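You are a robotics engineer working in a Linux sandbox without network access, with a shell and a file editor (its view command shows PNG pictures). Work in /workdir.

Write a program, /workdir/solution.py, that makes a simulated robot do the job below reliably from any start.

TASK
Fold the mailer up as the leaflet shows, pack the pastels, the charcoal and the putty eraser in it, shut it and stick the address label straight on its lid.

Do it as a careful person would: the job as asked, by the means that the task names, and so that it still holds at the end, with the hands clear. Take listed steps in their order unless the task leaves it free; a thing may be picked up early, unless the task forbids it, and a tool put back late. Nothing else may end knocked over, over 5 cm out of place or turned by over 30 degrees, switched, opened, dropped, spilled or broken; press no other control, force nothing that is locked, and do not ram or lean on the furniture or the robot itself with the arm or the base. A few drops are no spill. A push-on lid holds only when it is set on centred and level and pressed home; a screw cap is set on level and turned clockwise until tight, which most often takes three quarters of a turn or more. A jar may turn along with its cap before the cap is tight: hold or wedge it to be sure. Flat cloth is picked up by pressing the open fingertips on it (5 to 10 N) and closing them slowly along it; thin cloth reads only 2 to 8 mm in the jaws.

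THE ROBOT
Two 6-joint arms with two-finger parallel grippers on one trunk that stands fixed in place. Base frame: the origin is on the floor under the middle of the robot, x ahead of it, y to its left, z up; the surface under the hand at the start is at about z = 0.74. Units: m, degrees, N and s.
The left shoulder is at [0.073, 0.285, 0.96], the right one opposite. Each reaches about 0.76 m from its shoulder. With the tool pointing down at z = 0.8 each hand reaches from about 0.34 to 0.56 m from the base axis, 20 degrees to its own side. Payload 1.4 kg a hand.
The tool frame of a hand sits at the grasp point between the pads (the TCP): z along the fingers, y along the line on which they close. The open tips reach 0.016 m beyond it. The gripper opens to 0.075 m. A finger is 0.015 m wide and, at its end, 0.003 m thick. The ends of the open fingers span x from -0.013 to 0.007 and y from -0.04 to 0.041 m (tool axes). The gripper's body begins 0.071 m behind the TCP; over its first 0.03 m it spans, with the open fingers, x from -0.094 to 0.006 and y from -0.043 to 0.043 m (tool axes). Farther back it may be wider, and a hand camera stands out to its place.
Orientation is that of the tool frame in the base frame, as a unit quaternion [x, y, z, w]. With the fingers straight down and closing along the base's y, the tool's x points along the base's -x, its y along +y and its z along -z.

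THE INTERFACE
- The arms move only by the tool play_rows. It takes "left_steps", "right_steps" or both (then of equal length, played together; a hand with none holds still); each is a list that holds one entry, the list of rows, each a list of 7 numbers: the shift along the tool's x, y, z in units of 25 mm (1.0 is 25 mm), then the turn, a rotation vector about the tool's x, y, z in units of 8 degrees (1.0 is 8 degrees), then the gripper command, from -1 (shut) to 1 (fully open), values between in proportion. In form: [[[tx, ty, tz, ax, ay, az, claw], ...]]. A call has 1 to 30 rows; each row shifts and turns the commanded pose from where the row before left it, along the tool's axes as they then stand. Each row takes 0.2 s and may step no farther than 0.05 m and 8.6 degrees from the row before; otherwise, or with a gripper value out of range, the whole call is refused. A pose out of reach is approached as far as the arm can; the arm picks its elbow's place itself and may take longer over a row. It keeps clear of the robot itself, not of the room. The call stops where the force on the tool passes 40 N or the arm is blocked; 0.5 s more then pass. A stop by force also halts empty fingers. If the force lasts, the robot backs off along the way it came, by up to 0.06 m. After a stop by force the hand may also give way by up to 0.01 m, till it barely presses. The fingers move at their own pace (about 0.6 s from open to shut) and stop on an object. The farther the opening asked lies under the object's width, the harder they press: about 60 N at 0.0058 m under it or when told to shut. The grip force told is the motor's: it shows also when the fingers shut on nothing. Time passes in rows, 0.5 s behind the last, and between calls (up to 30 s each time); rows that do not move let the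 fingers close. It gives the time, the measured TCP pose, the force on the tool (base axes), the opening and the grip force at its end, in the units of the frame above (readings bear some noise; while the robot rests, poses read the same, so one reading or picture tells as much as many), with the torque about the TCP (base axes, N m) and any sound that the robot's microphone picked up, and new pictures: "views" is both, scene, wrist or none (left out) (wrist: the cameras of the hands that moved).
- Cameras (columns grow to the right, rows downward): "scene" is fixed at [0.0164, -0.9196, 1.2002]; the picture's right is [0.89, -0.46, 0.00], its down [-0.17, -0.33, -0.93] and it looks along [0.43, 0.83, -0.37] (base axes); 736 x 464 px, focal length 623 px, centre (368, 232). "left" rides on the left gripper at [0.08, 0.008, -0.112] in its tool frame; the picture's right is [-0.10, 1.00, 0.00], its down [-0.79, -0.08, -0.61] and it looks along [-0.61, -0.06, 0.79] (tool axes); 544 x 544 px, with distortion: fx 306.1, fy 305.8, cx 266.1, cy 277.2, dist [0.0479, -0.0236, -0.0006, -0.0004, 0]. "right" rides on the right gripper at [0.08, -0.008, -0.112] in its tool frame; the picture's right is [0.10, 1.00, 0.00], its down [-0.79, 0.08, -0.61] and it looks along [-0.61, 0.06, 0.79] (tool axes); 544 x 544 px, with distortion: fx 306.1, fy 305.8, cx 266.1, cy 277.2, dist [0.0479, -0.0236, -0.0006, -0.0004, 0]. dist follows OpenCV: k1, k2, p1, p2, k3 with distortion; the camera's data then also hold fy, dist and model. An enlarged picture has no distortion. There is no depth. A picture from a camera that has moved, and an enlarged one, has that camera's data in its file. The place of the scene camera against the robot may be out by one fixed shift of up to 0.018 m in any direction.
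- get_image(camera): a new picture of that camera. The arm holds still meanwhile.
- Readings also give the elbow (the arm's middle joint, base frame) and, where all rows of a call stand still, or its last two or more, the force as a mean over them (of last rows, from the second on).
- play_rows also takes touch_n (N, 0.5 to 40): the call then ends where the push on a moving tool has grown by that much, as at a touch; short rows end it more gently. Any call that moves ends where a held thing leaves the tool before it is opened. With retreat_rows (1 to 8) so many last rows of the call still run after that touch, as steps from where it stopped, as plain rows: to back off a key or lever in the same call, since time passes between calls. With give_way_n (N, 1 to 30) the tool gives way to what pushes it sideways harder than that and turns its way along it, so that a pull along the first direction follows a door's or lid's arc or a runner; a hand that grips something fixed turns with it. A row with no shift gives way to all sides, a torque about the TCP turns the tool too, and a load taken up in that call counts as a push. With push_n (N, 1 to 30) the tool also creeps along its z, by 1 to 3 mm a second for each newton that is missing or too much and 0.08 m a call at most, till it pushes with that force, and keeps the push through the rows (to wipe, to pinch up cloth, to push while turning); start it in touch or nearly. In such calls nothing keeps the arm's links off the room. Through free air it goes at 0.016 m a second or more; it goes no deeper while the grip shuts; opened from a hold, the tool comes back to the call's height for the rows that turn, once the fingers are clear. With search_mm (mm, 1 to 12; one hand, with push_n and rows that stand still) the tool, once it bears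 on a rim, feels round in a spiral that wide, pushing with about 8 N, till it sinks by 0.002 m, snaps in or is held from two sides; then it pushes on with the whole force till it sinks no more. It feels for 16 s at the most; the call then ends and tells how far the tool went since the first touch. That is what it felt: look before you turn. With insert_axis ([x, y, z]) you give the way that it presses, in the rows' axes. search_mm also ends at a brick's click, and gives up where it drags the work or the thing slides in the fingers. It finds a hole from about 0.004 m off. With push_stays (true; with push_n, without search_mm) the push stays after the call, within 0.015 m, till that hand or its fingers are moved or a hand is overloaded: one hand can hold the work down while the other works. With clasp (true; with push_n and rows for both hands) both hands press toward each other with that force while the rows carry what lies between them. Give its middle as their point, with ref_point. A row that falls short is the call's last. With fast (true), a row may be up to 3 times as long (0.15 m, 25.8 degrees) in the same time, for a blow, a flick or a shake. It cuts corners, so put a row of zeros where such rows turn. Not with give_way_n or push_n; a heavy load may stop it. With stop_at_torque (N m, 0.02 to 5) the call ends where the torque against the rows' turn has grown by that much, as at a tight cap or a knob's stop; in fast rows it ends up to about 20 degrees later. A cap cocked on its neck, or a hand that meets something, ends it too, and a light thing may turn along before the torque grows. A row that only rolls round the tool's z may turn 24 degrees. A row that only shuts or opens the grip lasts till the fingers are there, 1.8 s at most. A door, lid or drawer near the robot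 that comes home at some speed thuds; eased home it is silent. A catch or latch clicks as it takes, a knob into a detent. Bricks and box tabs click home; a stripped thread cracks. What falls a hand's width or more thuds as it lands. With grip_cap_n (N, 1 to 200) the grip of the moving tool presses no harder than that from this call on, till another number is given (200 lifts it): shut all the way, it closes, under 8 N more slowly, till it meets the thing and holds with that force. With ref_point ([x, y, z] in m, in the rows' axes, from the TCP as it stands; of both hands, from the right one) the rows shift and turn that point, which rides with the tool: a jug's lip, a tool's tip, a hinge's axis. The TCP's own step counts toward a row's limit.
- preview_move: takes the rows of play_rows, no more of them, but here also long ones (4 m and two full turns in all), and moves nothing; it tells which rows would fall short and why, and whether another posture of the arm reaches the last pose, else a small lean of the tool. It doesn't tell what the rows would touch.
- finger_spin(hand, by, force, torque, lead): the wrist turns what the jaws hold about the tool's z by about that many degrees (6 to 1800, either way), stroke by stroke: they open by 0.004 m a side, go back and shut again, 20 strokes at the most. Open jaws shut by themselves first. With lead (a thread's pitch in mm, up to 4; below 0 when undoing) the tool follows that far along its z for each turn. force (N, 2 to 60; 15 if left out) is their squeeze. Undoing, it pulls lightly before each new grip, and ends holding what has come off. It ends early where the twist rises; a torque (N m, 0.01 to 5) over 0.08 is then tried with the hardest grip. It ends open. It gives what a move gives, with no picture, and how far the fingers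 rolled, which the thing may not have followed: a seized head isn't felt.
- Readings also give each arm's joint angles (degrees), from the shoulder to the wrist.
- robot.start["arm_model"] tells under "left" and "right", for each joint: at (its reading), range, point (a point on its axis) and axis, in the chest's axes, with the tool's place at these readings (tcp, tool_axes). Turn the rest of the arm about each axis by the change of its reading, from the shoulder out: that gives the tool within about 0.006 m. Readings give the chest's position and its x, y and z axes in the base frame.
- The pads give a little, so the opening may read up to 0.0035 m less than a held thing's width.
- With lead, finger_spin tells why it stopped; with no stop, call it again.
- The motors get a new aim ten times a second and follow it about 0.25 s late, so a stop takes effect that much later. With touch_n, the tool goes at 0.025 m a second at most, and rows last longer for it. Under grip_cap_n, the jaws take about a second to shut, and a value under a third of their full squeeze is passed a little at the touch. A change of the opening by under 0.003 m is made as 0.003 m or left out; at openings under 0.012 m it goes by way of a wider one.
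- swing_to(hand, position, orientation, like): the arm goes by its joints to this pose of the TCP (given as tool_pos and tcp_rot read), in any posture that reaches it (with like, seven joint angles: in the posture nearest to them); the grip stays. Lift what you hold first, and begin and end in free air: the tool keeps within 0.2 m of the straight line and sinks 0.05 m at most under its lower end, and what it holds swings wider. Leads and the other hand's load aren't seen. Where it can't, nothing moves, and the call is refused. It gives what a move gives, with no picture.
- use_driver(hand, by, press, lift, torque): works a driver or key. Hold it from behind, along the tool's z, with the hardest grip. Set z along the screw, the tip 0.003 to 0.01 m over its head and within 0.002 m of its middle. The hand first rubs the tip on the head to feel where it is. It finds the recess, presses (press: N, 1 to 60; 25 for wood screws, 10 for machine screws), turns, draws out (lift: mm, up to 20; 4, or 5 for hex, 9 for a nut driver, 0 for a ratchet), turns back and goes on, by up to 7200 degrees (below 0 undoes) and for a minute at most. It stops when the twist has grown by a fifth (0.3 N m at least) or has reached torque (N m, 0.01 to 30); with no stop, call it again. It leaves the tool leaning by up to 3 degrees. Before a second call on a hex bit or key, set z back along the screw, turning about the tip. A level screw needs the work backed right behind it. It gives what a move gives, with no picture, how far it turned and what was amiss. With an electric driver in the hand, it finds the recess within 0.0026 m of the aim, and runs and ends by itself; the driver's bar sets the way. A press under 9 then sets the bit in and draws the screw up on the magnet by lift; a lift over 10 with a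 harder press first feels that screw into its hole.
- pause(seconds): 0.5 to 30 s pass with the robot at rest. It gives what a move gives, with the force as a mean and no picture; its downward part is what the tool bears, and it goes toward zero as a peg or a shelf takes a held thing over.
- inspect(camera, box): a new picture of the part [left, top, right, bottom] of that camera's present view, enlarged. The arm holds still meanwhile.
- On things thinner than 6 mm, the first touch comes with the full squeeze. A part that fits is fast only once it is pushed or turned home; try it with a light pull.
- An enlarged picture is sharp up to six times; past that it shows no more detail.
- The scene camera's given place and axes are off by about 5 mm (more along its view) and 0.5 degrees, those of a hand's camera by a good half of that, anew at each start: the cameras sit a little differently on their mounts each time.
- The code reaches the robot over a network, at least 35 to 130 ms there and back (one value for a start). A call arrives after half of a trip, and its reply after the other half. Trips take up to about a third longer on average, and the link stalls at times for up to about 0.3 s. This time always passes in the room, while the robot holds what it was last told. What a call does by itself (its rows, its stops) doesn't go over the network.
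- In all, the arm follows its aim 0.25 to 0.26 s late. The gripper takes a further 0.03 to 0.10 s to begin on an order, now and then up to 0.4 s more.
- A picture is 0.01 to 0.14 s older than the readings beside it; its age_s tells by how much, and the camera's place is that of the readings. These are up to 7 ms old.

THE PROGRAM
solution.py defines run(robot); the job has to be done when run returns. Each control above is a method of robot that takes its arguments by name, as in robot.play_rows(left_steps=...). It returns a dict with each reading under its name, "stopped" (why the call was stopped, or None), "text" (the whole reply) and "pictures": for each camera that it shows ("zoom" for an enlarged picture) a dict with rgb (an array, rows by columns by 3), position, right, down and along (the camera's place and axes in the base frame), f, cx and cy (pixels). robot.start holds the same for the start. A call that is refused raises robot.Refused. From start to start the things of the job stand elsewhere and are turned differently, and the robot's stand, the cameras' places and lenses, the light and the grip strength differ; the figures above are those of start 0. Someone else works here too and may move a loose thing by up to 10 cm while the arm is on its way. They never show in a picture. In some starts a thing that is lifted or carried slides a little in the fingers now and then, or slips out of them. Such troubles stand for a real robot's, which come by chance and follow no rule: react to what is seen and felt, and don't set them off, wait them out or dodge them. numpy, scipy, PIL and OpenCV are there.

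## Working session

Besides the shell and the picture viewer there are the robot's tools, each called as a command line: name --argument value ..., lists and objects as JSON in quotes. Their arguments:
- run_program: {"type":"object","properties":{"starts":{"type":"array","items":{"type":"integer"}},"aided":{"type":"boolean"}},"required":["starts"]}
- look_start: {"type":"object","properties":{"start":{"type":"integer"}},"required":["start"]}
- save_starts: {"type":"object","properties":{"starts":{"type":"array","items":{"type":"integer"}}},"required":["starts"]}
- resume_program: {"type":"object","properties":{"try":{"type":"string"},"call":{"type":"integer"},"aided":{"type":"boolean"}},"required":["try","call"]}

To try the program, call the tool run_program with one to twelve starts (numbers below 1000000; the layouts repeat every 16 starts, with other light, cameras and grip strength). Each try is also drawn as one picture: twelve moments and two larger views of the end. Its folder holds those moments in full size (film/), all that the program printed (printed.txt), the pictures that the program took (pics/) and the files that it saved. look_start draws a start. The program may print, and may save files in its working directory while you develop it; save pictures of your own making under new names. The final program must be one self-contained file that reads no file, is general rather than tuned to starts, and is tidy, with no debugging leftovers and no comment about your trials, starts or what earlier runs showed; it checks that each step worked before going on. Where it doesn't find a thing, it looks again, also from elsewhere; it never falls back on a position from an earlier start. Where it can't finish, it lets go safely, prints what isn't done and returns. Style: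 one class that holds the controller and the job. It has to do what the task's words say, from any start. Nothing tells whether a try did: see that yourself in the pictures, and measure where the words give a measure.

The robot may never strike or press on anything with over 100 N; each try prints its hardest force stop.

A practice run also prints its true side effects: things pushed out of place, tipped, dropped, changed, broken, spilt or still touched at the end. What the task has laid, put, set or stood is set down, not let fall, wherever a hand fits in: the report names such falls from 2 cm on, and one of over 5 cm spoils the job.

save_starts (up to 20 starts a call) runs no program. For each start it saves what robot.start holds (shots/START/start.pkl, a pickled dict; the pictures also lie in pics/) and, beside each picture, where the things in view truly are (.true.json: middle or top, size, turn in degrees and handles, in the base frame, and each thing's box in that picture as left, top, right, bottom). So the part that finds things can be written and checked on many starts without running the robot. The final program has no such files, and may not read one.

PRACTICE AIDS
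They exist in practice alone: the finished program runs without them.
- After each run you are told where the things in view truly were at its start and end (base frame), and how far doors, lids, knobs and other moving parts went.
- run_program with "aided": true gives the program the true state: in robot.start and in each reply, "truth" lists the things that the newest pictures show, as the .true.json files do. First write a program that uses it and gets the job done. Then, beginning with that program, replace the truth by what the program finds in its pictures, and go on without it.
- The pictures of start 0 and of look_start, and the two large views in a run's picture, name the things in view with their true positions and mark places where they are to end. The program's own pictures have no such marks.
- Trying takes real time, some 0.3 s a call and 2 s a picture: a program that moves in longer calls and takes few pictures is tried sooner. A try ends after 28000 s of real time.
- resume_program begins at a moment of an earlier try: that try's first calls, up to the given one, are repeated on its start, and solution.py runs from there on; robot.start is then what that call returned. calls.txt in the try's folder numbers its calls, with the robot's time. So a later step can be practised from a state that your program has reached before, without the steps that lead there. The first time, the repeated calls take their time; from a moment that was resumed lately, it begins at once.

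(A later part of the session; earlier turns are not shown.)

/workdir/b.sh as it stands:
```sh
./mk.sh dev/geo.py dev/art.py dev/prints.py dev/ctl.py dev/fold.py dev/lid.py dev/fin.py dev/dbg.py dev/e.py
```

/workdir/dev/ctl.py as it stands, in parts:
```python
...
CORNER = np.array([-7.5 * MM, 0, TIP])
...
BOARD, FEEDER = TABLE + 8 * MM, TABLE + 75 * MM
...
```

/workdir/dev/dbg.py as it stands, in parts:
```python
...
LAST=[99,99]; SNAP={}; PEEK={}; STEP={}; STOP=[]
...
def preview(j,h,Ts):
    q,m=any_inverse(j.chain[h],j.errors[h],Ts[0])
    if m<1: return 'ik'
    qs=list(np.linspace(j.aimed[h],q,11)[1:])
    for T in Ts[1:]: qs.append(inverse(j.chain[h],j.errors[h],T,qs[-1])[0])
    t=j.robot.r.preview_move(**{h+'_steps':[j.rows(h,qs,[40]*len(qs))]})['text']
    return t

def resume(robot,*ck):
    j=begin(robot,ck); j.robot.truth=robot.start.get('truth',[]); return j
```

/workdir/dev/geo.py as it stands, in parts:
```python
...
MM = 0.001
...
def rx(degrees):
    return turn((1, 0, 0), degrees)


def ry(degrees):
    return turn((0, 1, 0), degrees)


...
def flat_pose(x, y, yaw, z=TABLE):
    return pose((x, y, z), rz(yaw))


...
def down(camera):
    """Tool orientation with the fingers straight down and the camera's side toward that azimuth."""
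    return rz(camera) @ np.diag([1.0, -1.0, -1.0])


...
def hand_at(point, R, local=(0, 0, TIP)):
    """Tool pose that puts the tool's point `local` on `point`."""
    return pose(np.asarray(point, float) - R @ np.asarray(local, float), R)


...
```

```bash
cd /workdir && cat dev/fold.py
```

```text
    # ------------------------------------------------------------ ways to handle card

    def crease(self, name, **angles):
        """A crease's frame (mm) in the mailer's: x along it, y toward its flap when flat, z to the inner side."""
        panel = PANELS[name]
        frame = panel_poses({**self.angles, **angles})[panel.parent] @ pose(
            panel.pivot, np.column_stack([panel.axis, np.cross(UP, panel.axis), UP]))
        return pose(frame[:3, 3] / MM, frame[:3, :3])

    def hover(self, h, point, R, height=110, **options):
        self.glide({h: self.at((point[0], point[1], height), R)}, **options)

    def hold(self, h, point, R, force=22, height=110):
        """Pins the mailer to the table with the shut fingertips."""
        self.hover(h, point, R, height, jaws=0)
        self.move({h: self.at((*point, 10), R)}, rest=1)
        self.move({h: [self.at((*point, 2), R), self.pressing(h, (*point, 3), R, (0, 0, -force))]}, speed=0.04)
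        self.pin = np.array([*point, 3.0])
        self.note(h, 'hold')

    def lift_off(self, *hands, height=110):
        """Takes the load off the hands, then lifts them straight up."""
        rests = {h: self.hand(h) for h in hands}
        self.move({h: [shifted(T, (0, 0, 5 * MM)), shifted(T, (0, 0, TABLE + height * MM - apply(T, POINT)[2]))]
                   for h, T in rests.items()})

    def toward_pin(self, point, force, most=0.6):
        """The force, with its level part turned toward the finger that holds the mailer so that this won't spin."""
        level, way = force * (1, 1, 0), unit((self.pin - point) * (1, 1, 0))
        side = np.cross(UP, level)
        return force + side * np.clip(way @ side / max(way @ level, 1e-6), -most, most)

    def drag(self, goal, across, level):
        """Slides the mailer to `goal` under a fingertip of each hand, `across` from its middle and at that `level` (mm)."""
        ahead = {h: 350 + level - apply(self.mailer, (s * across * MM, 0, 0))[0] / MM for h, s in SIDE.items()}
        spots = {h: np.array([s * across, np.clip(ahead[h], -40, max(40, ahead[h] - level - 55)), level]) for h, s in SIDE.items()}
        R = {h: ry(SIDE[h] * 10) @ rx(5) @ down(-90) for h in HANDS}
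        self.glide({h: self.at(spots[h] + (0, 0, 100 - level / 2), R[h]) for h in HANDS}, jaws=0, rest=2)
        self.locate("right")
        self.move({h: self.at(spots[h] + (0, 0, 7), R[h]) for h in HANDS}, rest=1)
        self.move({h: [self.pressing(h, spots[h], R[h], -force * UP) for force in (4, 14)] for h in HANDS}, speed=0.04)
        start, paths, touch = self.mailer, {h: [] for h in HANDS}, {h: self.tip(h) * MM for h in HANDS}
        for u in np.linspace(0, 1, 6):
            self.mailer = blend(start, goal, u)
            for h in HANDS:
                way = (apply(goal, touch[h]) - apply(start, touch[h])) @ self.mailer[:3, :3]
                pull = 7 * way / max(np.linalg.norm(way), 10 * MM)
                paths[h].append(self.pressing(h, touch[h] / MM, R[h], pull - 15 * UP))
        self.mailer = start
        self.move(paths, speed=0.08, rest=1)
        self.mailer = goal
        for _ in range(5):
            miss = {h: (apply(goal, touch[h]) - apply(self.hand(h), POINT)) * (1, 1, 0) for h in HANDS}
            if max(map(np.linalg.norm, miss.values())) < 3 * MM:
                break
            self.move({h: shifted(self.goal[h], miss[h]) for h in HANDS}, speed=0.05)
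        self.lift_off(*HANDS, height=110 + level / 2)

    def at_home(self, within):
        miss = inv(self.home) @ self.mailer
        return np.linalg.norm(miss[:2, 3]) < within * MM and abs(yaw_of(miss)) < within / 2.8

    def slide_home(self, across, level, within):
        for _ in range(4):
            if self.at_home(within):
                return
            self.drag(self.home, across, level)
            self.park("left")
            self.side_view("right")
        require(self.at_home(1.5 * within), "the mailer won't slide to its working place")

    def pry(self, h, name, along, edge, upright, rise, slack=2.5, press=28):
        """Lifts a flat flap with one hand: a fingertip pins the card at the crease, the other squeezes the flap's
        cut edge, and the hand rolls about the first."""
        C, gap = self.crease(name), min(edge + 6, 74)
        axis, out = C[:3, 0], C[:3, 1]
        side = np.sign(upright[:, 1] @ out)
        corner = -0.007 * np.sign(upright[2, 0]) * (abs(upright[2, 0]) > 0.1)
        outer, R = np.array([corner, side * gap / 2 * MM, TIP]), turn(axis, -2.4) @ upright
        middle, foot, doubt = outer * (1, 0, 1), apply(C, (along, edge + slack, -1.5)), {}

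        def rolled(angle):
            return self.pressing(h, pin, turn(axis, angle) @ R, -press * UP, inner, crease_moment(name, angle) * axis)

        self.glide({h: self.at(foot + 100 * UP, rx(15) @ R, outer)}, jaws=gap)
        for bias in (1.2, 1.2, 1.5, 0.9, 1.2, 1.5):
            self.move({h: self.at(foot + 30 * UP, R, outer)}, jaws=gap, rest=2)
            self.locate(h, **doubt)
            if self.angles[name] > 9:
                return
            over, doubt = self.at(foot + 7 * UP, R, outer), {name: (0, 30)}
            self.move({h: over}, speed=0.08, rest=1)
            self.settle(h, over, local=outer)
            spot = apply(inv(self.mailer) @ self.goal[h], middle) / MM * (1, 1, 0) - 1.5 * UP
            self.move({h: [self.at(spot, R, middle)] * 3 + [self.pressing(h, spot, R, (3 - press) * UP, middle, moment * axis)
                                                            for moment in (0.3, bias)]}, speed=0.03, rest=1)
            self.note(h, 'down', outer)
            self.move({h: shifted(self.goal[h], np.clip(self.force(h)[2] - press, -6, 4) / 2 * MM * UP)})
            self.jaws(h, gap - 20, grip_cap_n=9, rest=6)
            inner = np.array([corner, -side * self.gap(h) / 2, TIP])
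            pin, spare = self.tip(h, inner) * (1, 1, 0) + 3 * UP, self.gap(h) / MM - edge
            self.note(h, 'pinned', inner)
            if spare > -5:
                flex = self.goal[h][:3, 3] - rolled(0)[:3, 3]
                for angles, squeeze in (((2, 4, 8), 9), (np.linspace(8, rise, 13), 13)):
                    self.turning({h: [shifted(rolled(angle), flex * (1 - angle / rise)) for angle in angles]},
                                 [{name: angle} for angle in angles], speed=0.06, rest=1, grip_cap_n=squeeze)
                    self.note(h, 'pried' if squeeze > 9 else 'lifted', inner)
                if self.gap(h) > (edge - 9) * MM:
                    self.dwell(h, 'held', 8)
                    self.angles[name] = 15
                    return
            self.angles[name] = 0
            self.withdraw(h, opening=gap, by=25)
            foot = foot + out * (2.5 if spare < -13 else min(spare + 1.5, 0))
        raise Unfinished(f"the {name} flap can't be lifted")

    def hook(self, h, name, along, edge, upright, end, depth=12):
        """Hooks the shut fingers behind the edge of a flap that stands a little up, and pulls it up to `end`."""
        C, begin = self.crease(name), self.angles[name]
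        axis, out = C[:3, 0], C[:3, 1]

        def behind(angle, off=0.0):
            roll = turn(axis, np.interp(angle, (begin, 40, 100), (0, 3, 55)))
            point = apply(C @ pose(R=rx(angle)), (along, edge, -1.5)) + roll @ ((3.5 + off) * out - depth * UP)
            return point + UP * max(0, 3 - point[2]), roll @ upright

        point, R = behind(begin, 2)
        self.hover(h, point, R, height=70, jaws=0)
        self.move({h: self.at(point + 35 * UP, R)}, rest=2)
        self.locate(h, **{name: (0, 40)})
        begin = self.angles[name]
        point, R = behind(begin, 2)
        self.move({h: self.at(point + 20 * UP, R)}, rest=1)
        self.settle(h, self.at(point + 20 * UP, R))
        self.move({h: self.at(point, R)}, speed=0.05, rest=1)
        self.note(h, 'behind')
        angles, path = np.linspace(begin, end, 11), []
        for angle in angles:
            point, R = behind(angle)
            pull = max(crease_moment(name, angle, begin) / (edge * MM), 2)
            force = C[:3, :3] @ rx(angle) @ (0, -pull * np.interp(angle, (70, 100), (1, 2)), pull)
            path.append(self.pressing(h, point, R, self.toward_pin(point, force, np.interp(angle, (70, 100), (0.6, 0)))))
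        self.turning({h: path}, [{name: angle} for angle in angles], speed=0.06)
        for _ in range(3):
            miss = (self.tip(h) - point) @ out + 4
            self.note(h, 'hooked %.0f' % miss)
            if miss < 3:
                break
            self.move({h: shifted(self.goal[h], self.mailer[:3, :3] @ out * -min(1.5 * miss, 12) * MM)}, speed=0.05, rest=1)
        lag = np.linalg.norm(apply(self.goal[h], POINT) - apply(self.hand(h), POINT))
        require(lag > 12 * MM, f"the fingers have slipped off the {name} wall")

    def turning(self, paths, states, **options):
        """Moves the hands while the creases pass through these states."""
        self.move(paths, **options)
        self.angles.update(states[-1])

    def withdraw(self, h, opening, by):
        """Unloads a hand, opens it and draws it back along its fingers."""
        T = self.hand(h)
        self.move({h: [T @ pose((0, 0, -2 * MM))] * 3}, jaws=[self.opening[h]] * 2 + [opening], rest=2)
        self.move({h: T @ pose((0, 0, -by * MM))}, grip_cap_n=200)

    def fold(self, h, name, along, edge, upright, end, leans=(0, 20)):
        """Gets under a flap that stands a little up and carries it round to the angle `end`."""
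        C = self.crease(name)
        out = C[:3, 1]
        self.hover(h, apply(C, (along, edge + 10, 0)), turn(C[:3, 0], -leans[0]) @ upright, jaws=0, rest=2)
        self.locate(h, **{name: (0, 100)})
        begin = self.angles[name]
        depth = min(14.0, edge * np.sin(np.radians(begin)) - 6.5)
        path, angles = [], np.linspace(begin, end, int((end - begin) / 9) + 2)
        for angle in angles:
            flap = C @ pose(R=rx(angle))
            R = turn(C[:3, 0], -np.interp(angle, (begin, 70), leans)) @ upright
            slant = np.radians(max(80 - angle, 0))
            point = apply(flap, (along, edge - depth * np.cos(slant), -3.5 - depth * np.sin(slant)))
            force = flap[:3, :3] @ (0, -2, crease_moment(name, angle, begin) / ((edge - depth / 2) * MM))
            path.append(self.pressing(h, point, R, self.toward_pin(point, force)))
            if angle == begin:
                self.move({h: self.at(point + 13 * out + 20 * UP, R)})
                self.move({h: self.at(point + 11 * out, R)}, speed=0.05)
        self.turning({h: path}, [{name: angle} for angle in angles], speed=0.08)
        self.dwell(h, 'folded')
        back = [apply(C @ pose(R=rx(angle)), (along, reach, -3.5)) for angle, reach in
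                ((end - 20, edge - depth + 3), (end - 45, edge), (end - 65, edge + 25))]
        self.turning({h: [self.at(point, R) for point in back]},
                     [{name: angle} for angle in (end - 20, end - 45, 0.6 * end)], speed=0.1)
        self.note(h, 'let go')

    def dwell(self, h, tag, seconds=20):
        self.take(self.robot.pause(seconds=seconds))
        self.note(h, tag)

    def held(self, grip, **angles):
        """The hand's pose in the mailer's frame (mm) when it has `grip` and the creases stand at `angles`."""
        T = panel_poses({**self.angles, **angles})[grip.panel] @ grip.pose
        return T[:3, 3] / MM, T[:3, :3]

    def pinch(self, h, grip, opening=45, **angles):
        """Comes down along a flap and takes it by its faces, which sets its crease to `angles`."""
        now, (point, R) = self.held(grip)[0], self.held(grip, **angles)
        self.glide({h: self.at(now - 100 * R[:, 2], R)}, jaws=opening, grip_cap_n=200)
        self.move({h: self.at(now, R)}, rest=1)
        self.holding[h] = grip.panel
        self.turning({h: [self.at(point, R)]}, [angles], jaws=0, speed=0.04, rest=3)
        self.note(h, 'pinched')
        require(MM < self.gap(h) < 9 * MM, f"the fingers have missed the {grip.panel} panel")

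    def against(self, name, angle, spot, R, off=0.0):
        """Where the shut fingertips are when they lie against a flap's outer face at `spot` of the flat blank."""
        P = panel_poses({**self.angles, name: angle})[name]
        ribs = RIBS @ R.T @ P[:3, :3] + np.array([*spot, 0]) * MM
        over = inside(PANELS[name].shape, ribs[:, :2])
        return apply(P, (spot[0] * MM, spot[1] * MM, -ribs[over, 2].max() - off * MM)) / MM, P[:3, 2]

    def push_round(self, h, name, spot, turned, end, way_in):
        """Pushes a flap that stands in the air round its crease and holds it there till the fold has set."""
        rest, C = self.angles.get(name, 0), self.crease(name)
        radius = np.linalg.norm(np.cross(np.array([*spot, 1.5]) * MM - PANELS[name].pivot, PANELS[name].axis))
        start = self.against(name, rest, spot, turned(rest), off=15)[0]
        self.glide({h: self.at(start + way_in, turned(rest))}, jaws=0)
        self.move({h: self.at(start, turned(rest))}, rest=1)
        self.note(h, 'behind')
        angles, path = np.linspace(rest, end, int((end - rest) / 10) + 2), []
        for angle in angles:
            point, normal = self.against(name, angle, spot, turned(angle))
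            path.append(self.pressing(h, point, turned(angle), normal * crease_moment(name, min(angle - rest, 50)) / radius))
        self.turning({h: path}, [{name: angle} for angle in angles], speed=0.08)
        for _ in range(3):
            miss = (point - self.tip(h)) @ normal
            self.note(h, 'miss %.0f' % miss)
            if miss < 2:
                break
            self.move({h: shifted(self.goal[h], self.mailer[:3, :3] @ normal * min(1.5 * miss, 12) * MM)}, speed=0.05)
        self.dwell(h, 'bent')
        angles = np.linspace(end, 0.6 * end - 15, 6)[1:]
        self.turning({h: [self.at(self.against(name, angle, spot, turned(angle))[0], turned(angle)) for angle in angles]},
                     [{name: max(angle, 0.6 * end)} for angle in angles])
        self.move({h: shifted(self.goal[h] @ pose((0, 0, -35 * MM)), 25 * MM * UP)})
        self.note(h, 'let go')

    def clamp(self, h, lean=25, front=89):
        """Holds the mailer by its front wall, slides it to its working place and presses it to the table."""
        s = SIDE[h]
        if self.holding.get(h) != "front" or h in self.adrift:
            self.release(*HANDS)
            self.clamping = grip_on("front", (s * 45, -105), (-s * np.tan(np.radians(lean)), 1), (s, 0))
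            self.pinch(h, self.clamping, front=89)
        elif self.at_home(10):
            return
        self.carrier, grip = None, self.clamping
        self.mailer = self.home
        self.move({h: self.at(*self.held(grip, front=89))}, speed=0.06, rest=1)
        self.settle(h, self.goal[h], within=3 * MM)
        self.turning({h: [self.pressing(h, *self.held(grip, front=front), -18 * UP)]}, [{"front": front}], speed=0.04)
        self.attach(h)
        self.pin = self.held(grip)[0]
        self.note(h, 'clamped')

    def release(self, *hands):
        """Has these hands let go of the front wall or the lid and stand back."""
        for h in hands:
            panel = self.holding.pop(h, None)
            if self.carrier and self.carrier[0] == h:
                self.carrier = None
            if panel == "lid":
                T, way = self.hand(h), (self.mailer[:3, 0] * SIDE[h] * 95 + 35 * UP) * MM
                upright = pose(T[:3, 3], self.at(*self.held(LID_GRIP[h], back=88, lid=-8))[:3, :3])
                self.move({h: T}, jaws=75, rest=3)
                self.move({h: shifted(upright, way)})
            elif panel:
                self.withdraw(h, opening=35, by=60 if panel == "front" else 75)
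            self.park(h)

    def leave(self, h, height=150):
        self.lift_off(h, height=height)
        self.park(h)

    # ------------------------------------------------------------ the steps

    def square_up(self):
        """Lays the blank square between the label feeder and the goods; one whose lid would catch on the leaflet is
        turned short of it first."""
        if self.label is None:
            self.find_label()
        if apply(self.mailer, WING_CORNER)[1] < self.label[1, 3] - 0.497:
            self.work_at(min(0.37, self.label[0, 3] - 0.02))
            self.slide_home(130, 3, within=10)
        self.work_at(0.37)
        self.slide_home(130, 3, within=7)

    def work_at(self, x, aside=0.0, yaw=-90):
        y = self.label[1, 3] - 0.35
        self.home = flat_pose(min(x, self.label[0, 3] + 0.08), np.clip(y + aside, min(y, -0.09), max(y, 0.13)), yaw)

    def front_wall(self, h):
        g, s = OTHER[h], SIDE[h]
        if self.angles["front"] < 9:
            if not self.at_home(10):
                self.square_up()
            self.park(g)
            self.pry(h, "front", -s * 40, 70.3, ry(s * 25) @ down(90 - 90 * s), 41, slack=0.5)
            self.withdraw(h, opening=75, by=25)
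            self.glide({h: self.at((s * 60, -90, 130), down(90 - 90 * s))}, rest=2)
            self.locate(h, front=(0, 40))
            self.park(h)
            require(self.angles["front"] > 8, "the front wall has fallen flat again")
        self.hold(g, (-s * 42, 24), rx(5) @ ry(-s * 38) @ down(90 + 90 * s), height=110)
        self.fold(h, "front", -s * 32, 70.3, ry(s * 30) @ down(90 - 90 * s), 156)
        self.leave(h, 130)
        self.lift_off(g, height=130)
        self.angles.update(fearL=-26, fearR=-26)
        self.side_view(g, front=(0, 125))
        require(self.angles["front"] > 72, "the front wall doesn't stand")

    def fold_ear(self, h, name, spot, turned, way_in, look):
        """Bends an ear so far that it springs back to nearly square."""
        look(h, **{name: (-50, 110 if self.angles[name] > 20 else 25)})
        for end in (142, 149):
            if self.angles[name] < 81.5:
                self.push_round(h, name, spot, turned, end if self.angles[name] > 66 else 142, way_in)
                self.lift_off(h, height=120)
                look(h, **{name: (-50, 120)})
        require(self.angles[name] > 72, "an ear isn't folded in")

    def front_ear(self, h):
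        s = SIDE[h]

        def turned(angle):
            swing, out, forward = (np.interp(angle, (-30, 10, 40, 120), k)
                                   for k in ((64, 42, 35, 35), (28, 32, 35, 35), (3, 10, 8, 0)))
            return rx(forward) @ ry(s * out) @ down(-90 + s * swing)

        self.work_at(0.405)
        self.clamp(OTHER[h], front=86.5)
        self.fold_ear(h, "fear" + h[0].upper(), (s * 135, -85), turned, (s * 40, 0, 60), self.side_view)

    def back_wall(self, h):
        """One hand pulls the wall upright by its ear; the other then takes the lid by a wing and bends the wall over."""
        g, s = OTHER[h], SIDE[h]
        self.work_at(0.37)
        if self.angles["back"] < 38:
            self.clamp(g)
            self.park(h)
            if self.angles["back"] < 9:
                self.pry(h, "back", s * 108, 67.6, down(90 - 90 * s), 38)
                self.withdraw(h, opening=75, by=32)
            self.hook(h, "back", s * 116, 67, ry(s * 25) @ down(90 - 90 * s), 104)
            self.angles["back"] = 98
            taken = any(self.tried(self.catch_lid, g) for _ in range(2))
            eased = {h: self.hand(h) @ pose((0, 0, -3 * MM))}
            self.move({**eased, g: self.propping(g, 98, 0, 50, 12)} if taken else eased, speed=0.05)
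            self.move({h: self.goal[h] @ pose((0, 0, -40 * MM))})
            self.leave(h, 170)
            require(taken, "the lid can't be caught")
        else:
            self.take_lid(g)
        self.note(g, 'has it')
        states = np.linspace((98, 0), (140, -34), 6)[1:]
        self.turning({g: [self.propping(g, a, b, 0.55 * a, 14) for a, b in states]},
                     [{"back": a, "lid": b} for a, b in states], speed=0.06)
        self.dwell(g, 'bent')
        states = np.linspace((140, -34), (92, -24), 6)[1:]
        self.turning({g: [self.propping(g, a, b, 82, 12) for a, b in states]},
                     [{"back": a, "lid": b} for a, b in states], speed=0.06, rest=2)
        self.note(g, 'propped')
        self.attach(g)

    def catch_lid(self, h):
        self.release(h)
        self.tried(self.side_view, h, back=(60, 115), lid=(-15, 15))
        self.pinch(h, LID_GRIP[h], 75)

    def take_lid(self, h):
        if self.holding.get(h) != "lid":
            self.release(*HANDS)
            self.pinch(h, LID_GRIP[h], 75, back=88, lid=-8)
        elif h not in self.adrift:
            return
        self.carrier = None
        self.turning({h: [self.propping(h, 92, -24, 82, 12)]}, [{"back": 92, "lid": -24}], speed=0.05)
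        self.attach(h)

    def propping(self, h, back, lid, rest, weight):
        """The pose in which a hand that pinches the lid holds the back wall at an angle and presses it to the table."""
        point, R = self.held(LID_GRIP[h], back=back, lid=lid)
        wall, hinge = crease_moment("back", back, rest), crease_moment("lid", lid)
        arm = rx(back) @ (0, 0.0711, 0)
        force = np.array([0, (-weight * arm[1] - wall + hinge) / arm[2], -weight])
        moment = np.array([hinge, 0, 0]) - np.cross(point * MM - arm - (point[0] * MM, 0.059, 0), force)
        return self.pressing(h, point, R, force, moment=moment)

    def prop(self, h):
        """Holds the mailer by its lid, with the back wall upright, and slides it to its working place."""
        self.take_lid(h)
        self.side_view(OTHER[h], back=(50, 115), lid=(-40, 30))
        if not self.at_home(8):
            self.carrier = None
            self.move({h: self.propping(h, 90, -24, 86, 2)}, speed=0.05, rest=1)
            self.mailer = self.home
            self.move({h: self.propping(h, 90, -24, 86, 2)}, speed=0.04, rest=1)
            self.settle(h, self.at(*self.held(LID_GRIP[h], back=90, lid=-24)), within=4 * MM, tries=2)
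            self.note(h, 'slid home')
            self.turning({h: [self.propping(h, 92, -24, 82, 12)]}, [{"back": 92, "lid": -24}], speed=0.05, rest=1)
            self.attach(h)
            self.note(h, 'rehomed')

    def true_up(self, h, **doubt):
        """Looks at the back wall, which the other hand holds, and has that hand set it upright."""
        g = OTHER[h]
        for _ in range(4):
            self.side_view(h, back=(50, 115), lid=(-40, 30), **doubt)
            miss = self.angles["back"] - (88.5 if self.angles["bear" + h[0].upper()] > 66 else 87)
            if abs(miss) < 2.5:
                break
            self.carrier = None
            self.move({g: shifted(self.goal[g], self.mailer[:3, 1] * np.clip(miss, -12, 12) * MM)}, speed=0.04)
            self.attach(g)

    def back_ear(self, h, look):
        s = SIDE[h]

        def turned(angle):
            swing, out, forward = (np.interp(angle, (-15, 25, 70, 120), k)
                                   for k in ((-20, -5, 30, 55), (52, 56, 45, 45), (-8, 18, 32, 24)))
            return rx(forward) @ ry(s * out) @ down(-90 + s * swing)

        self.fold_ear(h, "bear" + h[0].upper(), (s * 134, 97), turned, (s * 42, -5, 32), look)

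    def beside(self, h, x, z, lean, push=0, lift=0, deep=False):
        """A pose over a side; in a `deep` one the whole inner wall fits between the fingers."""
        s, (y, R) = SIDE[h], (-22, rx(-10) @ OVER_SIDE) if deep else (-8, OVER_SIDE)
        return self.pressing(h, (s * x, y, z), ry(s * lean) @ R, np.array([s * push, 0, lift]))

    def trace(self, h, way, deep=False, **options):
        names = [part + h[0].upper() for part in ("outer", "top", "inner")]
        self.turning({h: [self.beside(h, *row[:3], *row[4:6], deep) for row in way]},
                     [dict(zip(names, row[6:])) for row in way], jaws=[row[3] for row in way], **options)

    def raise_side(self, h):
        """Pries the side's end up, gets a finger behind it and swings the whole side up."""
        name = "inner" + h[0].upper()
        if self.angles[name] < 9:
            self.pry(h, name, 8 * SIDE[h], 68, OVER_SIDE, 42, slack=3.5)
            self.withdraw(h, opening=75, by=30)
        self.glide({h: self.beside(h, 225, 100, 0)}, jaws=72, grip_cap_n=200, rest=2)
        self.locate(h, **{name: (0, 40)})
        require(self.angles[name] > 8, "the inner wall has fallen flat again")
        start = self.beside(h, *RAISING[0, :3])
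        self.move({h: shifted(start, 30 * MM * UP)})
        self.move({h: start}, speed=0.06, rest=1)
        self.settle(h, start, within=1.5 * MM, tries=2)
        self.note(h, 'behind')
        self.trace(h, RAISING[1:], speed=0.06)
        self.note(h, 'raised')

    def crease_side(self, h):
        """Pinches the side down to the crease at its top and bends it there, so that it will fold at both creases."""
        self.glide({h: self.beside(h, *RAISING[-1, :3], deep=True)})
        self.trace(h, CREASING[:1], deep=True, speed=0.08, rest=1)
        self.note(h, 'inserted')
        self.settle(h, self.goal[h], within=2 * MM, tries=1)
        self.jaws(h, 0, rest=4)
        self.note(h, 'pinched')
        require(MM < self.gap(h) < 9 * MM, f"the fingers have missed the {h} side")
        self.trace(h, CREASING[1:], deep=True, speed=0.06)
        self.note(h, 'creased')

    def roll_side(self, h):
        """One finger rolls the inner wall over the ears while the other backs the outer wall; both then squeeze it home."""
        self.glide({h: self.beside(h, *ROLLING[0, :3])}, jaws=60, grip_cap_n=200)
        self.trace(h, ROLLING[1:], speed=0.045, rest=3)
        self.note(h, 'forked')
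        self.trace(h, [(95, 15, 0, 0, 0, 0, 90, 80, 100)], rest=5)
        self.note(h, 'squeezed')
        self.jaws(h, 0, grip_cap_n=14, rest=2)
        self.trace(h, [(95, 12, 0, 0, 0, -force, 90, 85, 95) for force in (10, 18)], speed=0.03, rest=1)
        self.note(h, 'slid')
        self.withdraw(h, opening=30, by=90)

    def side_wall(self, h):
        outer, top, inner = (self.angles[part + h[0].upper()] for part in ("outer", "top", "inner"))
        self.park(h)
        if outer < 15:
            self.raise_side(h)
            self.crease_side(h)
        elif top + inner < 45:
            self.glide({h: self.beside(h, 215, 135, 33)}, jaws=60, grip_cap_n=200)
            self.crease_side(h)
        self.roll_side(h)

    def press_side(self, h):
        s, names = SIDE[h], [part + h[0].upper() for part in ("outer", "top", "inner")]
        R = rx(8) @ down(90 - 90 * s)
        self.glide({h: self.at((s * 95, 0, 100), R)}, jaws=0)
        self.move({h: self.at((s * 95, 0, 81), R)}, rest=1)
        self.turning({h: [self.pressing(h, (s * 94, 0, 74), R, -force * UP) for force in (5, 28)]},
                     [dict(zip(names, (90, 88, 92)))] * 2, speed=0.03, rest=1)
        self.note(h, 'pressed')
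        self.lift_off(h, height=130)

    def side(self, h):
        """Folds a back ear in and rolls that side over its ears, while the other hand holds the mailer."""
        g, tag = OTHER[h], h[0].upper()
        if self.locked:
            self.work_at(min(0.37, self.label[0, 3] + 0.04), SIDE[h] * 0.04, -94 if h == "right" else -90)
            self.clamp(g, front=86)
        else:
            self.prop(g)
        look = self.side_view if self.locked else self.true_up
        if self.angles["bear" + tag] < 66:
            self.back_ear(h, look)
        else:
            look(h)
        if self.locked:
            self.work_at(0.37, SIDE[h] * 0.04)
            self.clamp(g, front=86)
        else:
            self.move({g: shifted(self.goal[g], -4 * MM * UP)})
        self.clicks = 0
        self.side_wall(h)
        if self.locked:
            self.release(g)
        for _ in range(2):
            self.press_side(h)
            if self.clicks:
                break
        else:
            self.angles.update({"top" + tag: 35, "inner" + tag: 70})
            self.side_view(h, **{"outer" + tag: (0, 95)})
            require(self.angles["outer" + tag] > 80, f"the {h} side's tabs haven't clicked home")
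        self.lock(front=89.4, back=89.5, **{part + tag: angle for part, angle in SIDE_HOME.items()})
        self.park(h)
        self.release(g)
        self.side_view(h, lid=(-40, 30))

    def lock(self, **angles):
        self.angles.update(angles)
        self.locked.update(angles)
```

```bash
cd /workdir && cat dev/lid.py; cat dev/t8.py dev/t9.py; ls runs | tail -22
```

```text
    # ------------------------------------------------------------ the lid's flaps

    def bending(self, h, grip, angles, rests, weight):
        """The pose in which a hand that pinches a flap of the lid holds the creases at `angles` against their spring."""
        point, R = self.held(grip, **angles)
        creases = [self.crease(name, **angles) for name in ("back", *angles)]
        A = np.array([np.r_[np.cross(C[:3, 0], (point - C[:3, 3]) * MM), C[:3, 0]] for C in creases])
        moments = [0] + [crease_moment(name, angle, rests[name]) for name, angle in angles.items()]
        effort, slack = np.diag([100.0] * 3 + [0.5] * 3), np.diag([0.1] + [1e-4] * len(angles))
        load = np.r_[-weight * UP, 0, 0, 0]
        wrench = load + effort @ A.T @ np.linalg.solve(A @ effort @ A.T + slack, moments - A @ load)
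        return self.pressing(h, point, R, wrench[:3], moment=wrench[3:])

    def between(self, **ends):
        """The states through which the creases pass on their way to these angles."""
        begins = [self.angles.get(name, 0) for name in ends]
        count = int(np.abs(np.subtract(list(ends.values()), begins)).max() / 12) + 2
        return [dict(zip(ends, k)) for k in np.linspace(begins, list(ends.values()), count)[1:]]

    def carry(self, grips, rests, lid, angle, weight=0):
        """Takes pinched flaps of the lid, and the lid by them, to these angles."""
        states = self.between(lid=lid, **{grip.panel: angle for grip in grips.values()})
        self.turning({h: [self.bending(h, grip, {name: state[name] for name in ("lid", grip.panel)},
                                       {"lid": max(rests[0], state["lid"] - 6), grip.panel: rests[1]}, weight)
                          for state in states] for h, grip in grips.items()}, states, speed=0.08, rest=1)
        self.note(list(grips)[0], 'carried')

    def fold_tuck(self):
        self.clamp("left", lean=38)
        self.park("right")
        grips = {"right": grip_on("tuck", (15, 272), (-0.6, -1), (1, 0))}
        self.pinch("right", grips["right"], 75, tuck=36)
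        self.carry(grips, (self.angles["lid"], 0), -32, 112)
        self.dwell("right", 'bent')
        self.carry(grips, (-6, 68), -3, 73)
        self.release("right")
        self.angles.update(lid=-3, tuck=66)
        self.side_view("right", lid=(-60, 20), tuck=(0, 120))
        require(self.angles["tuck"] > 45, "the tuck flap isn't folded")

    def fold_wing(self, h):
        """One finger pushes the wing round while the other comes to back the lid, and the two squeeze the fold."""
        s, name = SIDE[h], "wing" + h[0].upper()
        R = rx(-2) @ ry(s * 62) @ down(90 - 90 * s)

        def fork(wing, lid, back, off=0.0, pushing=False):
            P = panel_poses({**self.angles, "lid": lid, name: wing})[name]
            point = apply(P, np.array([s * 129, 192, -off]) * MM) / MM
            gap = np.clip(61 + back - point[1], 0, 75)
            force = P[:3, 2] * (1, wing < 90, 0) * crease_moment(name, wing) / (42 * MM) * pushing
            return self.pressing(h, point, R, force, np.array([-7.5, s * gap / 2, 16]) * MM), gap

        self.clamp(OTHER[h], lean=25 if h == "left" else 38)
        self.side_view(h, lid=(-45, 15))
        start = fork(0, self.angles["lid"], -99, off=24)[0]
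        self.glide({h: shifted(start, self.mailer[:3, :3] @ (s * 55, 0, 25) * MM)}, jaws=0)
        self.move({h: start}, rest=1)
        way = [(12, self.angles["lid"], -99), (20, 6, -30), (40, 7, -15), (60, 4, 5), (78, 2, 18), (95, 0, 18), (112, 0, 10),
               (128, 0, 3), (140, 0, 0), (151, 0, 0)]
        path, gaps = zip(*(fork(*row, pushing=True) for row in way))
        self.turning({h: path}, [{name: wing, "lid": lid} for wing, lid, _ in way], jaws=list(gaps), speed=0.04, rest=2)
        self.dwell(h, 'squeezed')
        way = [(135, 0, 3), (115, 0, 8), (95, 0, 12), (75, 0, 12)]
        path, gaps = zip(*(fork(*row) for row in way))
        self.turning({h: path}, [{name: max(wing, 92), "lid": lid} for wing, lid, _ in way], jaws=list(gaps), speed=0.06)
        self.move({h: shifted(self.goal[h], self.mailer[:3, :3] @ (s * 60, 0, 20) * MM)})
        self.note(h, 'free')
        self.park(h)
        self.side_view(h, lid=(-30, 15), **{name: (0, 120)})
        require(self.angles[name] > 82, f"the lid's {h} wing isn't folded in")

    def spot(self, panel, place, off=0.0, **angles):
        """A place (mm) on a panel's outer face, and the way into the panel there."""
        P = panel_poses({**self.angles, **angles})[panel]
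        return apply(P, np.array([*place, -3 - off]) * MM) / MM, P[:3, 2]

    def tuck_in(self):
        """One hand presses the lid down while the other bends the tuck flap in behind the front wall."""
        on_lid, tuck_spot, rest = rx(-6) @ ry(-35) @ down(180), (-7, 284), self.angles["tuck"]

        def on_tuck(lid):
            return rx(np.interp(lid, (-15, 45), (20, 50))) @ ry(25) @ down(0)

        def lever(lid):
            return np.interp(lid, (18, 42), (55, 35))

        def bending(tuck):
            return PANELS["tuck"].stiffness * (tuck - rest) / (40 * MM)

        def pusher(lid, tuck):
            point, normal = self.spot("tuck", tuck_spot, 3, lid=lid, tuck=tuck)
            return self.pressing("right", point, on_tuck(lid), normal * bending(tuck))

        def backer(lid, tuck):
            point, normal = self.spot("lid", (7, 130 + lever(lid)), lid=lid)
            moment = 0.33 - bending(tuck) * (30 + 114 * np.cos(np.radians(tuck))) * MM
            return self.pressing("left", point, on_lid, normal * moment / (lever(lid) * MM))

        def bend(lid, tuck, harder=0.0):
            states = self.between(lid=lid, tuck=tuck)
            self.turning({"left": [shifted(backer(**state), -harder * MM * UP) for state in states],
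                          "right": [pusher(**state) for state in states]}, states, speed=0.03, rest=2)
            self.note("left", 'tuck%d' % lid)
            self.note("right", 'tuck')

        self.release(*HANDS)
        self.side_view("right", lid=(-30, 70))
        lid = self.angles["lid"]
        self.glide({"right": self.at(self.spot("tuck", tuck_spot, 30)[0] + (30, -10, 25), on_tuck(lid))}, jaws=0)
        self.move({"right": [self.at(self.spot("tuck", tuck_spot, off)[0], on_tuck(lid)) for off in (25, 6)]}, speed=0.08, rest=1)
        states = self.between(lid=max(18, lid + 4), tuck=rest + 8)
        self.turning({"right": [pusher(**state) for state in states]}, states, speed=0.05, rest=1)
        self.note("right", 'lowered')
        over = self.spot("lid", (7, 130 + lever(self.angles["lid"])), 18)[0]
        self.glide({"left": self.at(over + (-110, 0, 50), on_lid)}, jaws=0)
        self.move({"left": self.at(over, on_lid)}, rest=1)
        self.move({"left": backer(**states[-1])}, speed=0.04, rest=1)
        self.note("left", 'backed')
        bend(42, rest + 14)
        self.locate("right", lid=(20, 70))
        bend(43, 115)
        for harder in (0, 4, 8):
            bend(66, 115, harder)
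            self.locate("left", lid=(20, 85))
            if self.angles["lid"] > 64:
                break
        require(self.angles["lid"] > 62, "the tuck flap doesn't go in")
        bend(68, 102, harder)
        self.move({"right": self.hand("right") @ pose((0, 0, -20 * MM)),
                   "left": self.pressing("left", self.tip("left"), on_lid, -11 * UP)}, speed=0.04)
        self.note("left", 'tucked')
        self.move({"right": self.at((10, -75, 140), on_tuck(0))})

    def shut(self):
        if self.angles["lid"] < 72:
            self.tuck_in()
        R, states = rx(27) @ ry(25) @ down(0), [dict(lid=lid, tuck=171 - 0.9 * lid) for lid in (66, 75, 85, 90)]
        self.glide({"right": self.at((0, -25, 135), R)}, jaws=0)
        self.turning({"right": [self.pressing("right", self.spot("lid", (-7, 222), **state)[0], R, -5 * UP) for state in states]},
                     states, speed=0.05)
        self.note("right", 'down')
        self.move({"right": self.pressing("right", self.tip("right"), R, -18 * UP)}, speed=0.04, rest=3)
        self.note("right", 'home')
        self.lift_off(*(h for h in HANDS if self.tip(h)[2] < 150), height=150)
        self.park("left")
        self.angles.update(lid=91.5, tuck=88, wingL=92, wingR=92)
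        self.side_view("right", lid=(0, 95))
        require(self.angles["lid"] > 86, "the lid doesn't stay shut")
        self.lock(back=90.5, lid=91, tuck=88, wingL=92, wingR=92)
"full dry run on layouts: t8.py first last layouts..."
__name__='x'; exec(open('/workdir/dev/t3.py').read()); exec(open('/workdir/dev/items.py').read())
LAB=[(.348,.33),(.348,.48),(.348,.28),(.398,.43),(.348,.43),(.298,.38),(.348,.43),(.448,.33),(.398,.43),(.348,.38),(.298,.33),(.398,.38),(.298,.38),(.398,.38),(.448,.43),(.298,.38)]
import os
a,b=map(int,sys.argv[1:3])
for s in map(int,sys.argv[3:]) if sys.argv[3:] else range(16):
    def f(j):
        j.L=LAB[s]; j.IT=IT[s]; j.home=None
        for i in range(1,b+1):
            if i==a: j.rec=[]
            j.steps()[i][1]()
    print(s,end=' '); trial(f,[tuple(np.round(POSES[s],3).tolist())],lim=dict(margin=4,hands=float(os.environ.get('HANDS',10)),body=float(os.environ.get('BODY',42)),card=float(os.environ.get("CARD",-999)),leaflet=15,feeder=12))
import sys; sys.argv=['',6,6,99]
src=open('/workdir/dev/t8.py').read().split('import os')[0]; exec(src)
for s in (2,13):
    j=Dry(*POSES[s]); j.L=LAB[s]; j.IT=IT[s]; j.home=None
    for i in range(1,8): j.steps()[i][1]()
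    last=None
    for k,(tag,T,g,q,mg,M,ang) in enumerate(j.rec):
        if 'push_round' in tag and 'back_ear' in tag and 'right' in mg and (j.rec[k+1][0]!=tag):
            c,r=spheres('right',T['right'],q['right']); P=cloud(g['right']); w=apply(T['right'],P)
            d=(j.L[0]+0.185+0.53*(w[:,2]-TABLE)-w[:,0])*.88
            print(s,tag,np.round(q['right']),c[0],c[2],'hand-leaflet %.3f'%d.min(),np.round(P[d.argmin()]*1000))
079_start7
080_start1
081_start10
082_start0
083_start14
084_start14
085_start0
085_start1
085_start10
085_start11
085_start12
085_start15
085_start18
085_start4
085_start5
085_start6
085_start8
085_start9
086_start9
087_start9
088_start9
089_start9
```

```bash
cd /workdir && cat > dev/e.py <<'EOF'
def exp(robot):
    j=resume(robot,'085_start9','1'); LAST[:]=1,0
    out={}
    for L in [(x,y) for y in (.33,.38) for x in (.28,.29,.30,.31,.32,.33)]:
        lab=flat_pose(*L,-90,FEEDER)
        for p in (30,34,38,42,46):
          for r in (-30,-42):
            R=rx(p)@ry(r)@down(0)
            for y,z in ((-44,40),(-40,3)):
                out[L,p,r,y,z]=preview(j,'left',[lab@hand_at(np.array([-4,y,z])*MM,R,CORNER)])
    pickle.dump(out,open('pv.pkl','wb'))
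EOF
./b.sh; cat dev/prints.py | cut -c1-170
```

```text
built


# ---------------------------------------------------------------- the goods and the label in a picture

def painted(size, *patches):
    """A thing's size and its top's print at one pixel a millimetre; a patch is its x and y bounds and its colour."""
    xs, ys = (np.arange(*patches[0][i:i + 2]) + 0.5 for i in (0, 2))
    image = np.zeros((len(ys), len(xs), 3), "f4")
    for left, right, near, far, colour in patches:
        image[np.ix_((ys > near) & (ys < far), (xs > left) & (xs < right))] = colour
    return SimpleNamespace(size=np.array(size, float), corner=np.array(patches[0][0:3:2]),
                           image=np.log(cv2.GaussianBlur(image, (0, 0), 2.8, sigmaY=1.8) + 12))


PASTEL_TINTS = [(190, 182, 158), (190, 165, 48), (188, 125, 134), (185, 90, 37), (142, 37, 34), (72, 43, 32)]
PRINTS = {
    "pastels": painted((100, 52, 18), (-46, 46, -24, 24, (188, 185, 177)), (-24, 24, 16, 22, 125), (-39, 39, -21, -15, 115),
                       *[(14 * i - 41, 14 * i - 29, -11, 10, tint) for i, tint in enumerate(PASTEL_TINTS)]),
    "charcoal": painted((125, 32, 16), (-57, 57, -12, 12, (36, 36, 40)), (-50, 50, 1, 8, 105), (-24, 24, -11, -6, (76, 72, 64))),
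    "putty eraser": painted((46, 34, 16), (-20, 20, -15, 15, (165, 90, 42)), (-13, 13, 2, 8, (180, 135, 108)),
                            (-18, 18, -8, -2, (180, 135, 108))),
    "label": painted((76, 114, 0), (-44, 44, -52, 62, 50), (-44, 44, -52, -26, 120), (-38, 38, -57, 57, 190),
                     (-26, 26, -44, -22, 110), (-31, 31, -11, -5, (175, 125, 125)), (-31, 29, 6, 35, 165), (-32, 14, 42, 49, 140)),
}


def likeness(seen, stencil):
    """How well (up to 1) the stencil fits at each place, whatever shade or glare spreads over it."""
    rows, columns = stencil.shape[:2]
    v, u = np.mgrid[-1:1:rows * 1j, -1:1:columns * 1j].reshape(2, -1)
    slopes = np.linalg.qr(np.c_[u ** 0, u, v, u * u])[0].T[1:].reshape(-1, rows, columns).astype("f4")
    pattern = stencil - stencil.mean((0, 1)) - sum(k * (k * stencil.mean(2)).sum() for k in slopes)[..., None]
    overlap = cv2.matchTemplate(np.ascontiguousarray(seen[..., :3]), pattern, cv2.TM_CCORR)
    mean, square = (cv2.blur(im, (columns, rows), anchor=(0, 0))[:len(overlap), :len(overlap[0])] for im in (seen, seen ** 2))
    energy = (square - mean ** 2)[..., :3].sum(2) * rows * columns
    energy -= 3 * sum(cv2.matchTemplate(seen[..., :3].mean(2), k, cv2.TM_CCORR) ** 2 for k in slopes)
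    tint = mean[..., :3] - stencil.mean((0, 1))
    unlike = 0.6 * np.ptp(tint, axis=2) + 0.3 * np.maximum(np.abs(tint[..., 1]) - 0.3, 0) + (mean[..., 3] < 0.8)
    return 2 * overlap / (energy + (pattern ** 2).sum()) - unlike


def find_print(view, name, near, reach=200, swing=180):
    """Where a thing's printed top lies in the plane of the pose `near`, and how well (up to 1) the picture shows it."""
    top, soft = PRINTS[name], np.dstack([cv2.GaussianBlur(view.colour, (0, 0), 0.9), view.valid])
    for cell, reach, turns in ((2, reach, np.arange(-swing, swing, 6)), (1, 5, np.arange(-5, 5.1, 0.5))):
        stencil, found = cv2.resize(top.image, None, fx=1 / cell, fy=1 / cell, interpolation=cv2.INTER_AREA), []
        gx, gy = np.meshgrid(*(np.arange(-reach, reach + n * cell, cell) + cell / 2 + c
                               for n, c in zip(stencil.shape[1::-1], top.corner)))
        grid = np.stack([gx, gy, 0 * gx], -1).reshape(-1, 3) * MM
        for angle in turns:
            T = near @ pose(R=rz(angle))
            seen = sample(soft, project(view, apply(inv(view.T) @ T, grid)).reshape(*gx.shape, 2))
            seen = cv2.GaussianBlur(seen, (0, 0), 2.5 / cell, sigmaY=1.3 / cell)
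            seen[..., :3] = np.log(seen[..., :3] + 12) * seen[..., 3:] + stencil.mean((0, 1)) * (1 - seen[..., 3:])
            _, best, _, at = cv2.minMaxLoc(likeness(seen, stencil))
            found.append((best, T @ pose(np.r_[np.multiply(at, cell) - reach, 0] * MM)))
        best, near = max(found, key=lambda item: item[0])
    return near, best


def fit_label(view, hanging):
    """How the label has shifted and turned in its own plane from the pose `hanging` (at the pinch), if its rim shows."""
    p, n = outline(np.array([(-38, 10), (38, 10), (38, 94), (-38, 94)]) * MM, 3 * MM)
    p, n = (np.c_[k, np.zeros(len(k))][n[:, 1] > -0.5] for k in (p, n))
    T0, x, spread = inv(view.T) @ hanging, np.zeros(6), np.array([5 * MM, 5 * MM, 1.5 * MM, 0.04, 0.02, 0.12])
    for reach in (22, 14, 8, 4, 2):
        pixels, normals = edge_pixels(view, T0 @ twist(x), (p, np.cross((0, 0, 1), n), n))
        offset, strength = find_steps(view.chroma, pixels, normals, reach, 1)
        goal = pixels + offset[:, None] * normals
        use = (strength > 5) & (sample(view.teal, goal + 3 * normals) > 0.2) & (sample(view.teal, goal - 3 * normals) < 0.15)
        if use.sum() < 25:
            return None
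        x, _, r = solve(lambda x: ((project(view, apply(T0 @ twist(x), p[use])) - goal[use]) * normals[use]).sum(1),
                        x, np.zeros(6), spread, reach * 0.5)
    return flat_pose(x[0], x[1], np.degrees(x[5]), 0) if (np.abs(r) < 1.5).sum() > 25 else None
```

resume_program --try "085_start9" --call 26 --aided true

```text
start 9: the program ran to its end; ended at 80 s after 240 calls; force stops 0; side effects: none; picture: runs/090_start9/film.png
truly, at the start (base frame, m): mailer middle [0.294, 0.007, 0.741], turned -96.0 degrees; pastels middle [0.463, -0.331, 0.757], turned -86.0 degrees; mailer inside top [0.298, 0.006, 0.743], turned -96.0 degrees; charcoal middle [0.388, -0.332, 0.756], turned -92.0 degrees; putty eraser middle [0.325, -0.344, 0.756], turned -81.0 degrees; label middle [0.348, 0.38, 0.815], turned -90.0 degrees; picking board middle [0.398, -0.332, 0.744], turned -89.0 degrees; mailer front wall middle [0.2, 0.016, 0.741], turned to -0.0 degrees (shut 90.0, open 0.0); mailer left outer wall middle [0.307, 0.14, 0.741], turned to -0.0 degrees (shut 90.0, open 0.0); mailer left front ear middle [0.213, 0.137, 0.741], turned to -0.0 degrees (shut 90.0, open 0.0); mailer left wall top middle [0.311, 0.179, 0.741], turned to 0.0 degrees (shut 90.0, open 0.0); mailer right inner wall middle [0.272, -0.203, 0.741], turned to 0.0 degrees (shut 90.0, open 0.0); mailer back wall middle [0.388, -0.003, 0.741], turned to -0.0 degrees (shut 90.0, open 0.0); mailer left back ear middle [0.398, 0.118, 0.741], turned to 0.0 degrees (shut 90.0, open 0.0); mailer right wall top middle [0.276, -0.165, 0.741], turned to 0.0 degrees (shut 90.0, open 0.0); mailer left inner wall middle [0.315, 0.217, 0.741], turned to 0.0 degrees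 (shut 90.0, open 0.0)
truly, at the end (base frame, m): mailer middle [0.294, 0.007, 0.741], turned -96.0 degrees; pastels middle [0.463, -0.331, 0.757], turned -86.0 degrees; mailer inside top [0.298, 0.006, 0.743], turned -96.0 degrees; charcoal middle [0.388, -0.332, 0.756], turned -92.0 degrees; putty eraser middle [0.325, -0.344, 0.756], turned -81.0 degrees; label middle [0.348, 0.38, 0.815], turned -90.0 degrees; label feeder middle [0.374, 0.38, 0.777], turned -90.0 degrees; picking board middle [0.398, -0.332, 0.744], turned -89.0 degrees; mailer left inner wall middle [0.315, 0.217, 0.741], turned to 0.0 degrees (shut 90.0, open 0.0); mailer right inner wall middle [0.272, -0.203, 0.741], turned to 0.0 degrees (shut 90.0, open 0.0); mailer left wall top middle [0.311, 0.179, 0.741], turned to 0.0 degrees (shut 90.0, open 0.0); mailer right wall top middle [0.276, -0.165, 0.741], turned to 0.0 degrees (shut 90.0, open 0.0); mailer left outer wall middle [0.307, 0.14, 0.741], turned to -0.0 degrees (shut 90.0, open 0.0); mailer right outer wall middle [0.28, -0.127, 0.741], turned to -0.0 degrees (shut 90.0, open 0.0); mailer left front ear middle [0.213, 0.137, 0.741], turned to -0.0 degrees (shut 90.0, open 0.0); mailer right back ear middle [0.374, -0.123, 0.741], turned to 0.0 degrees (shut 90.0, open 0.0)
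truly, parts that move: mailer front wall turns from 90 (shut) to 0 (open) degrees: -0 at the start, -0 to -0 on the way, -0 at the end; mailer left outer wall turns from 90 (shut) to 0 (open) degrees: -0 at the start, -0 to -0 on the way, -0 at the end; mailer left front ear turns from 90 (shut) to 0 (open) degrees: -0 at the start, -0 to -0 on the way, -0 at the end; mailer left wall top turns from 90 (shut) to 0 (open) degrees: 0 at the start, 0 to 0 on the way, 0 at the end; mailer right inner wall turns from 90 (shut) to 0 (open) degrees: 0 at the start, 0 to 0 on the way, 0 at the end; mailer back wall turns from 90 (shut) to 0 (open) degrees: -0 at the start, -0 to -0 on the way, -0 at the end; mailer left back ear turns from 90 (shut) to 0 (open) degrees: 0 at the start, 0 to 0 on the way, 0 at the end; mailer right wall top turns from 90 (shut) to 0 (open) degrees: 0 at the start, 0 to 0 on the way, 0 at the end
```

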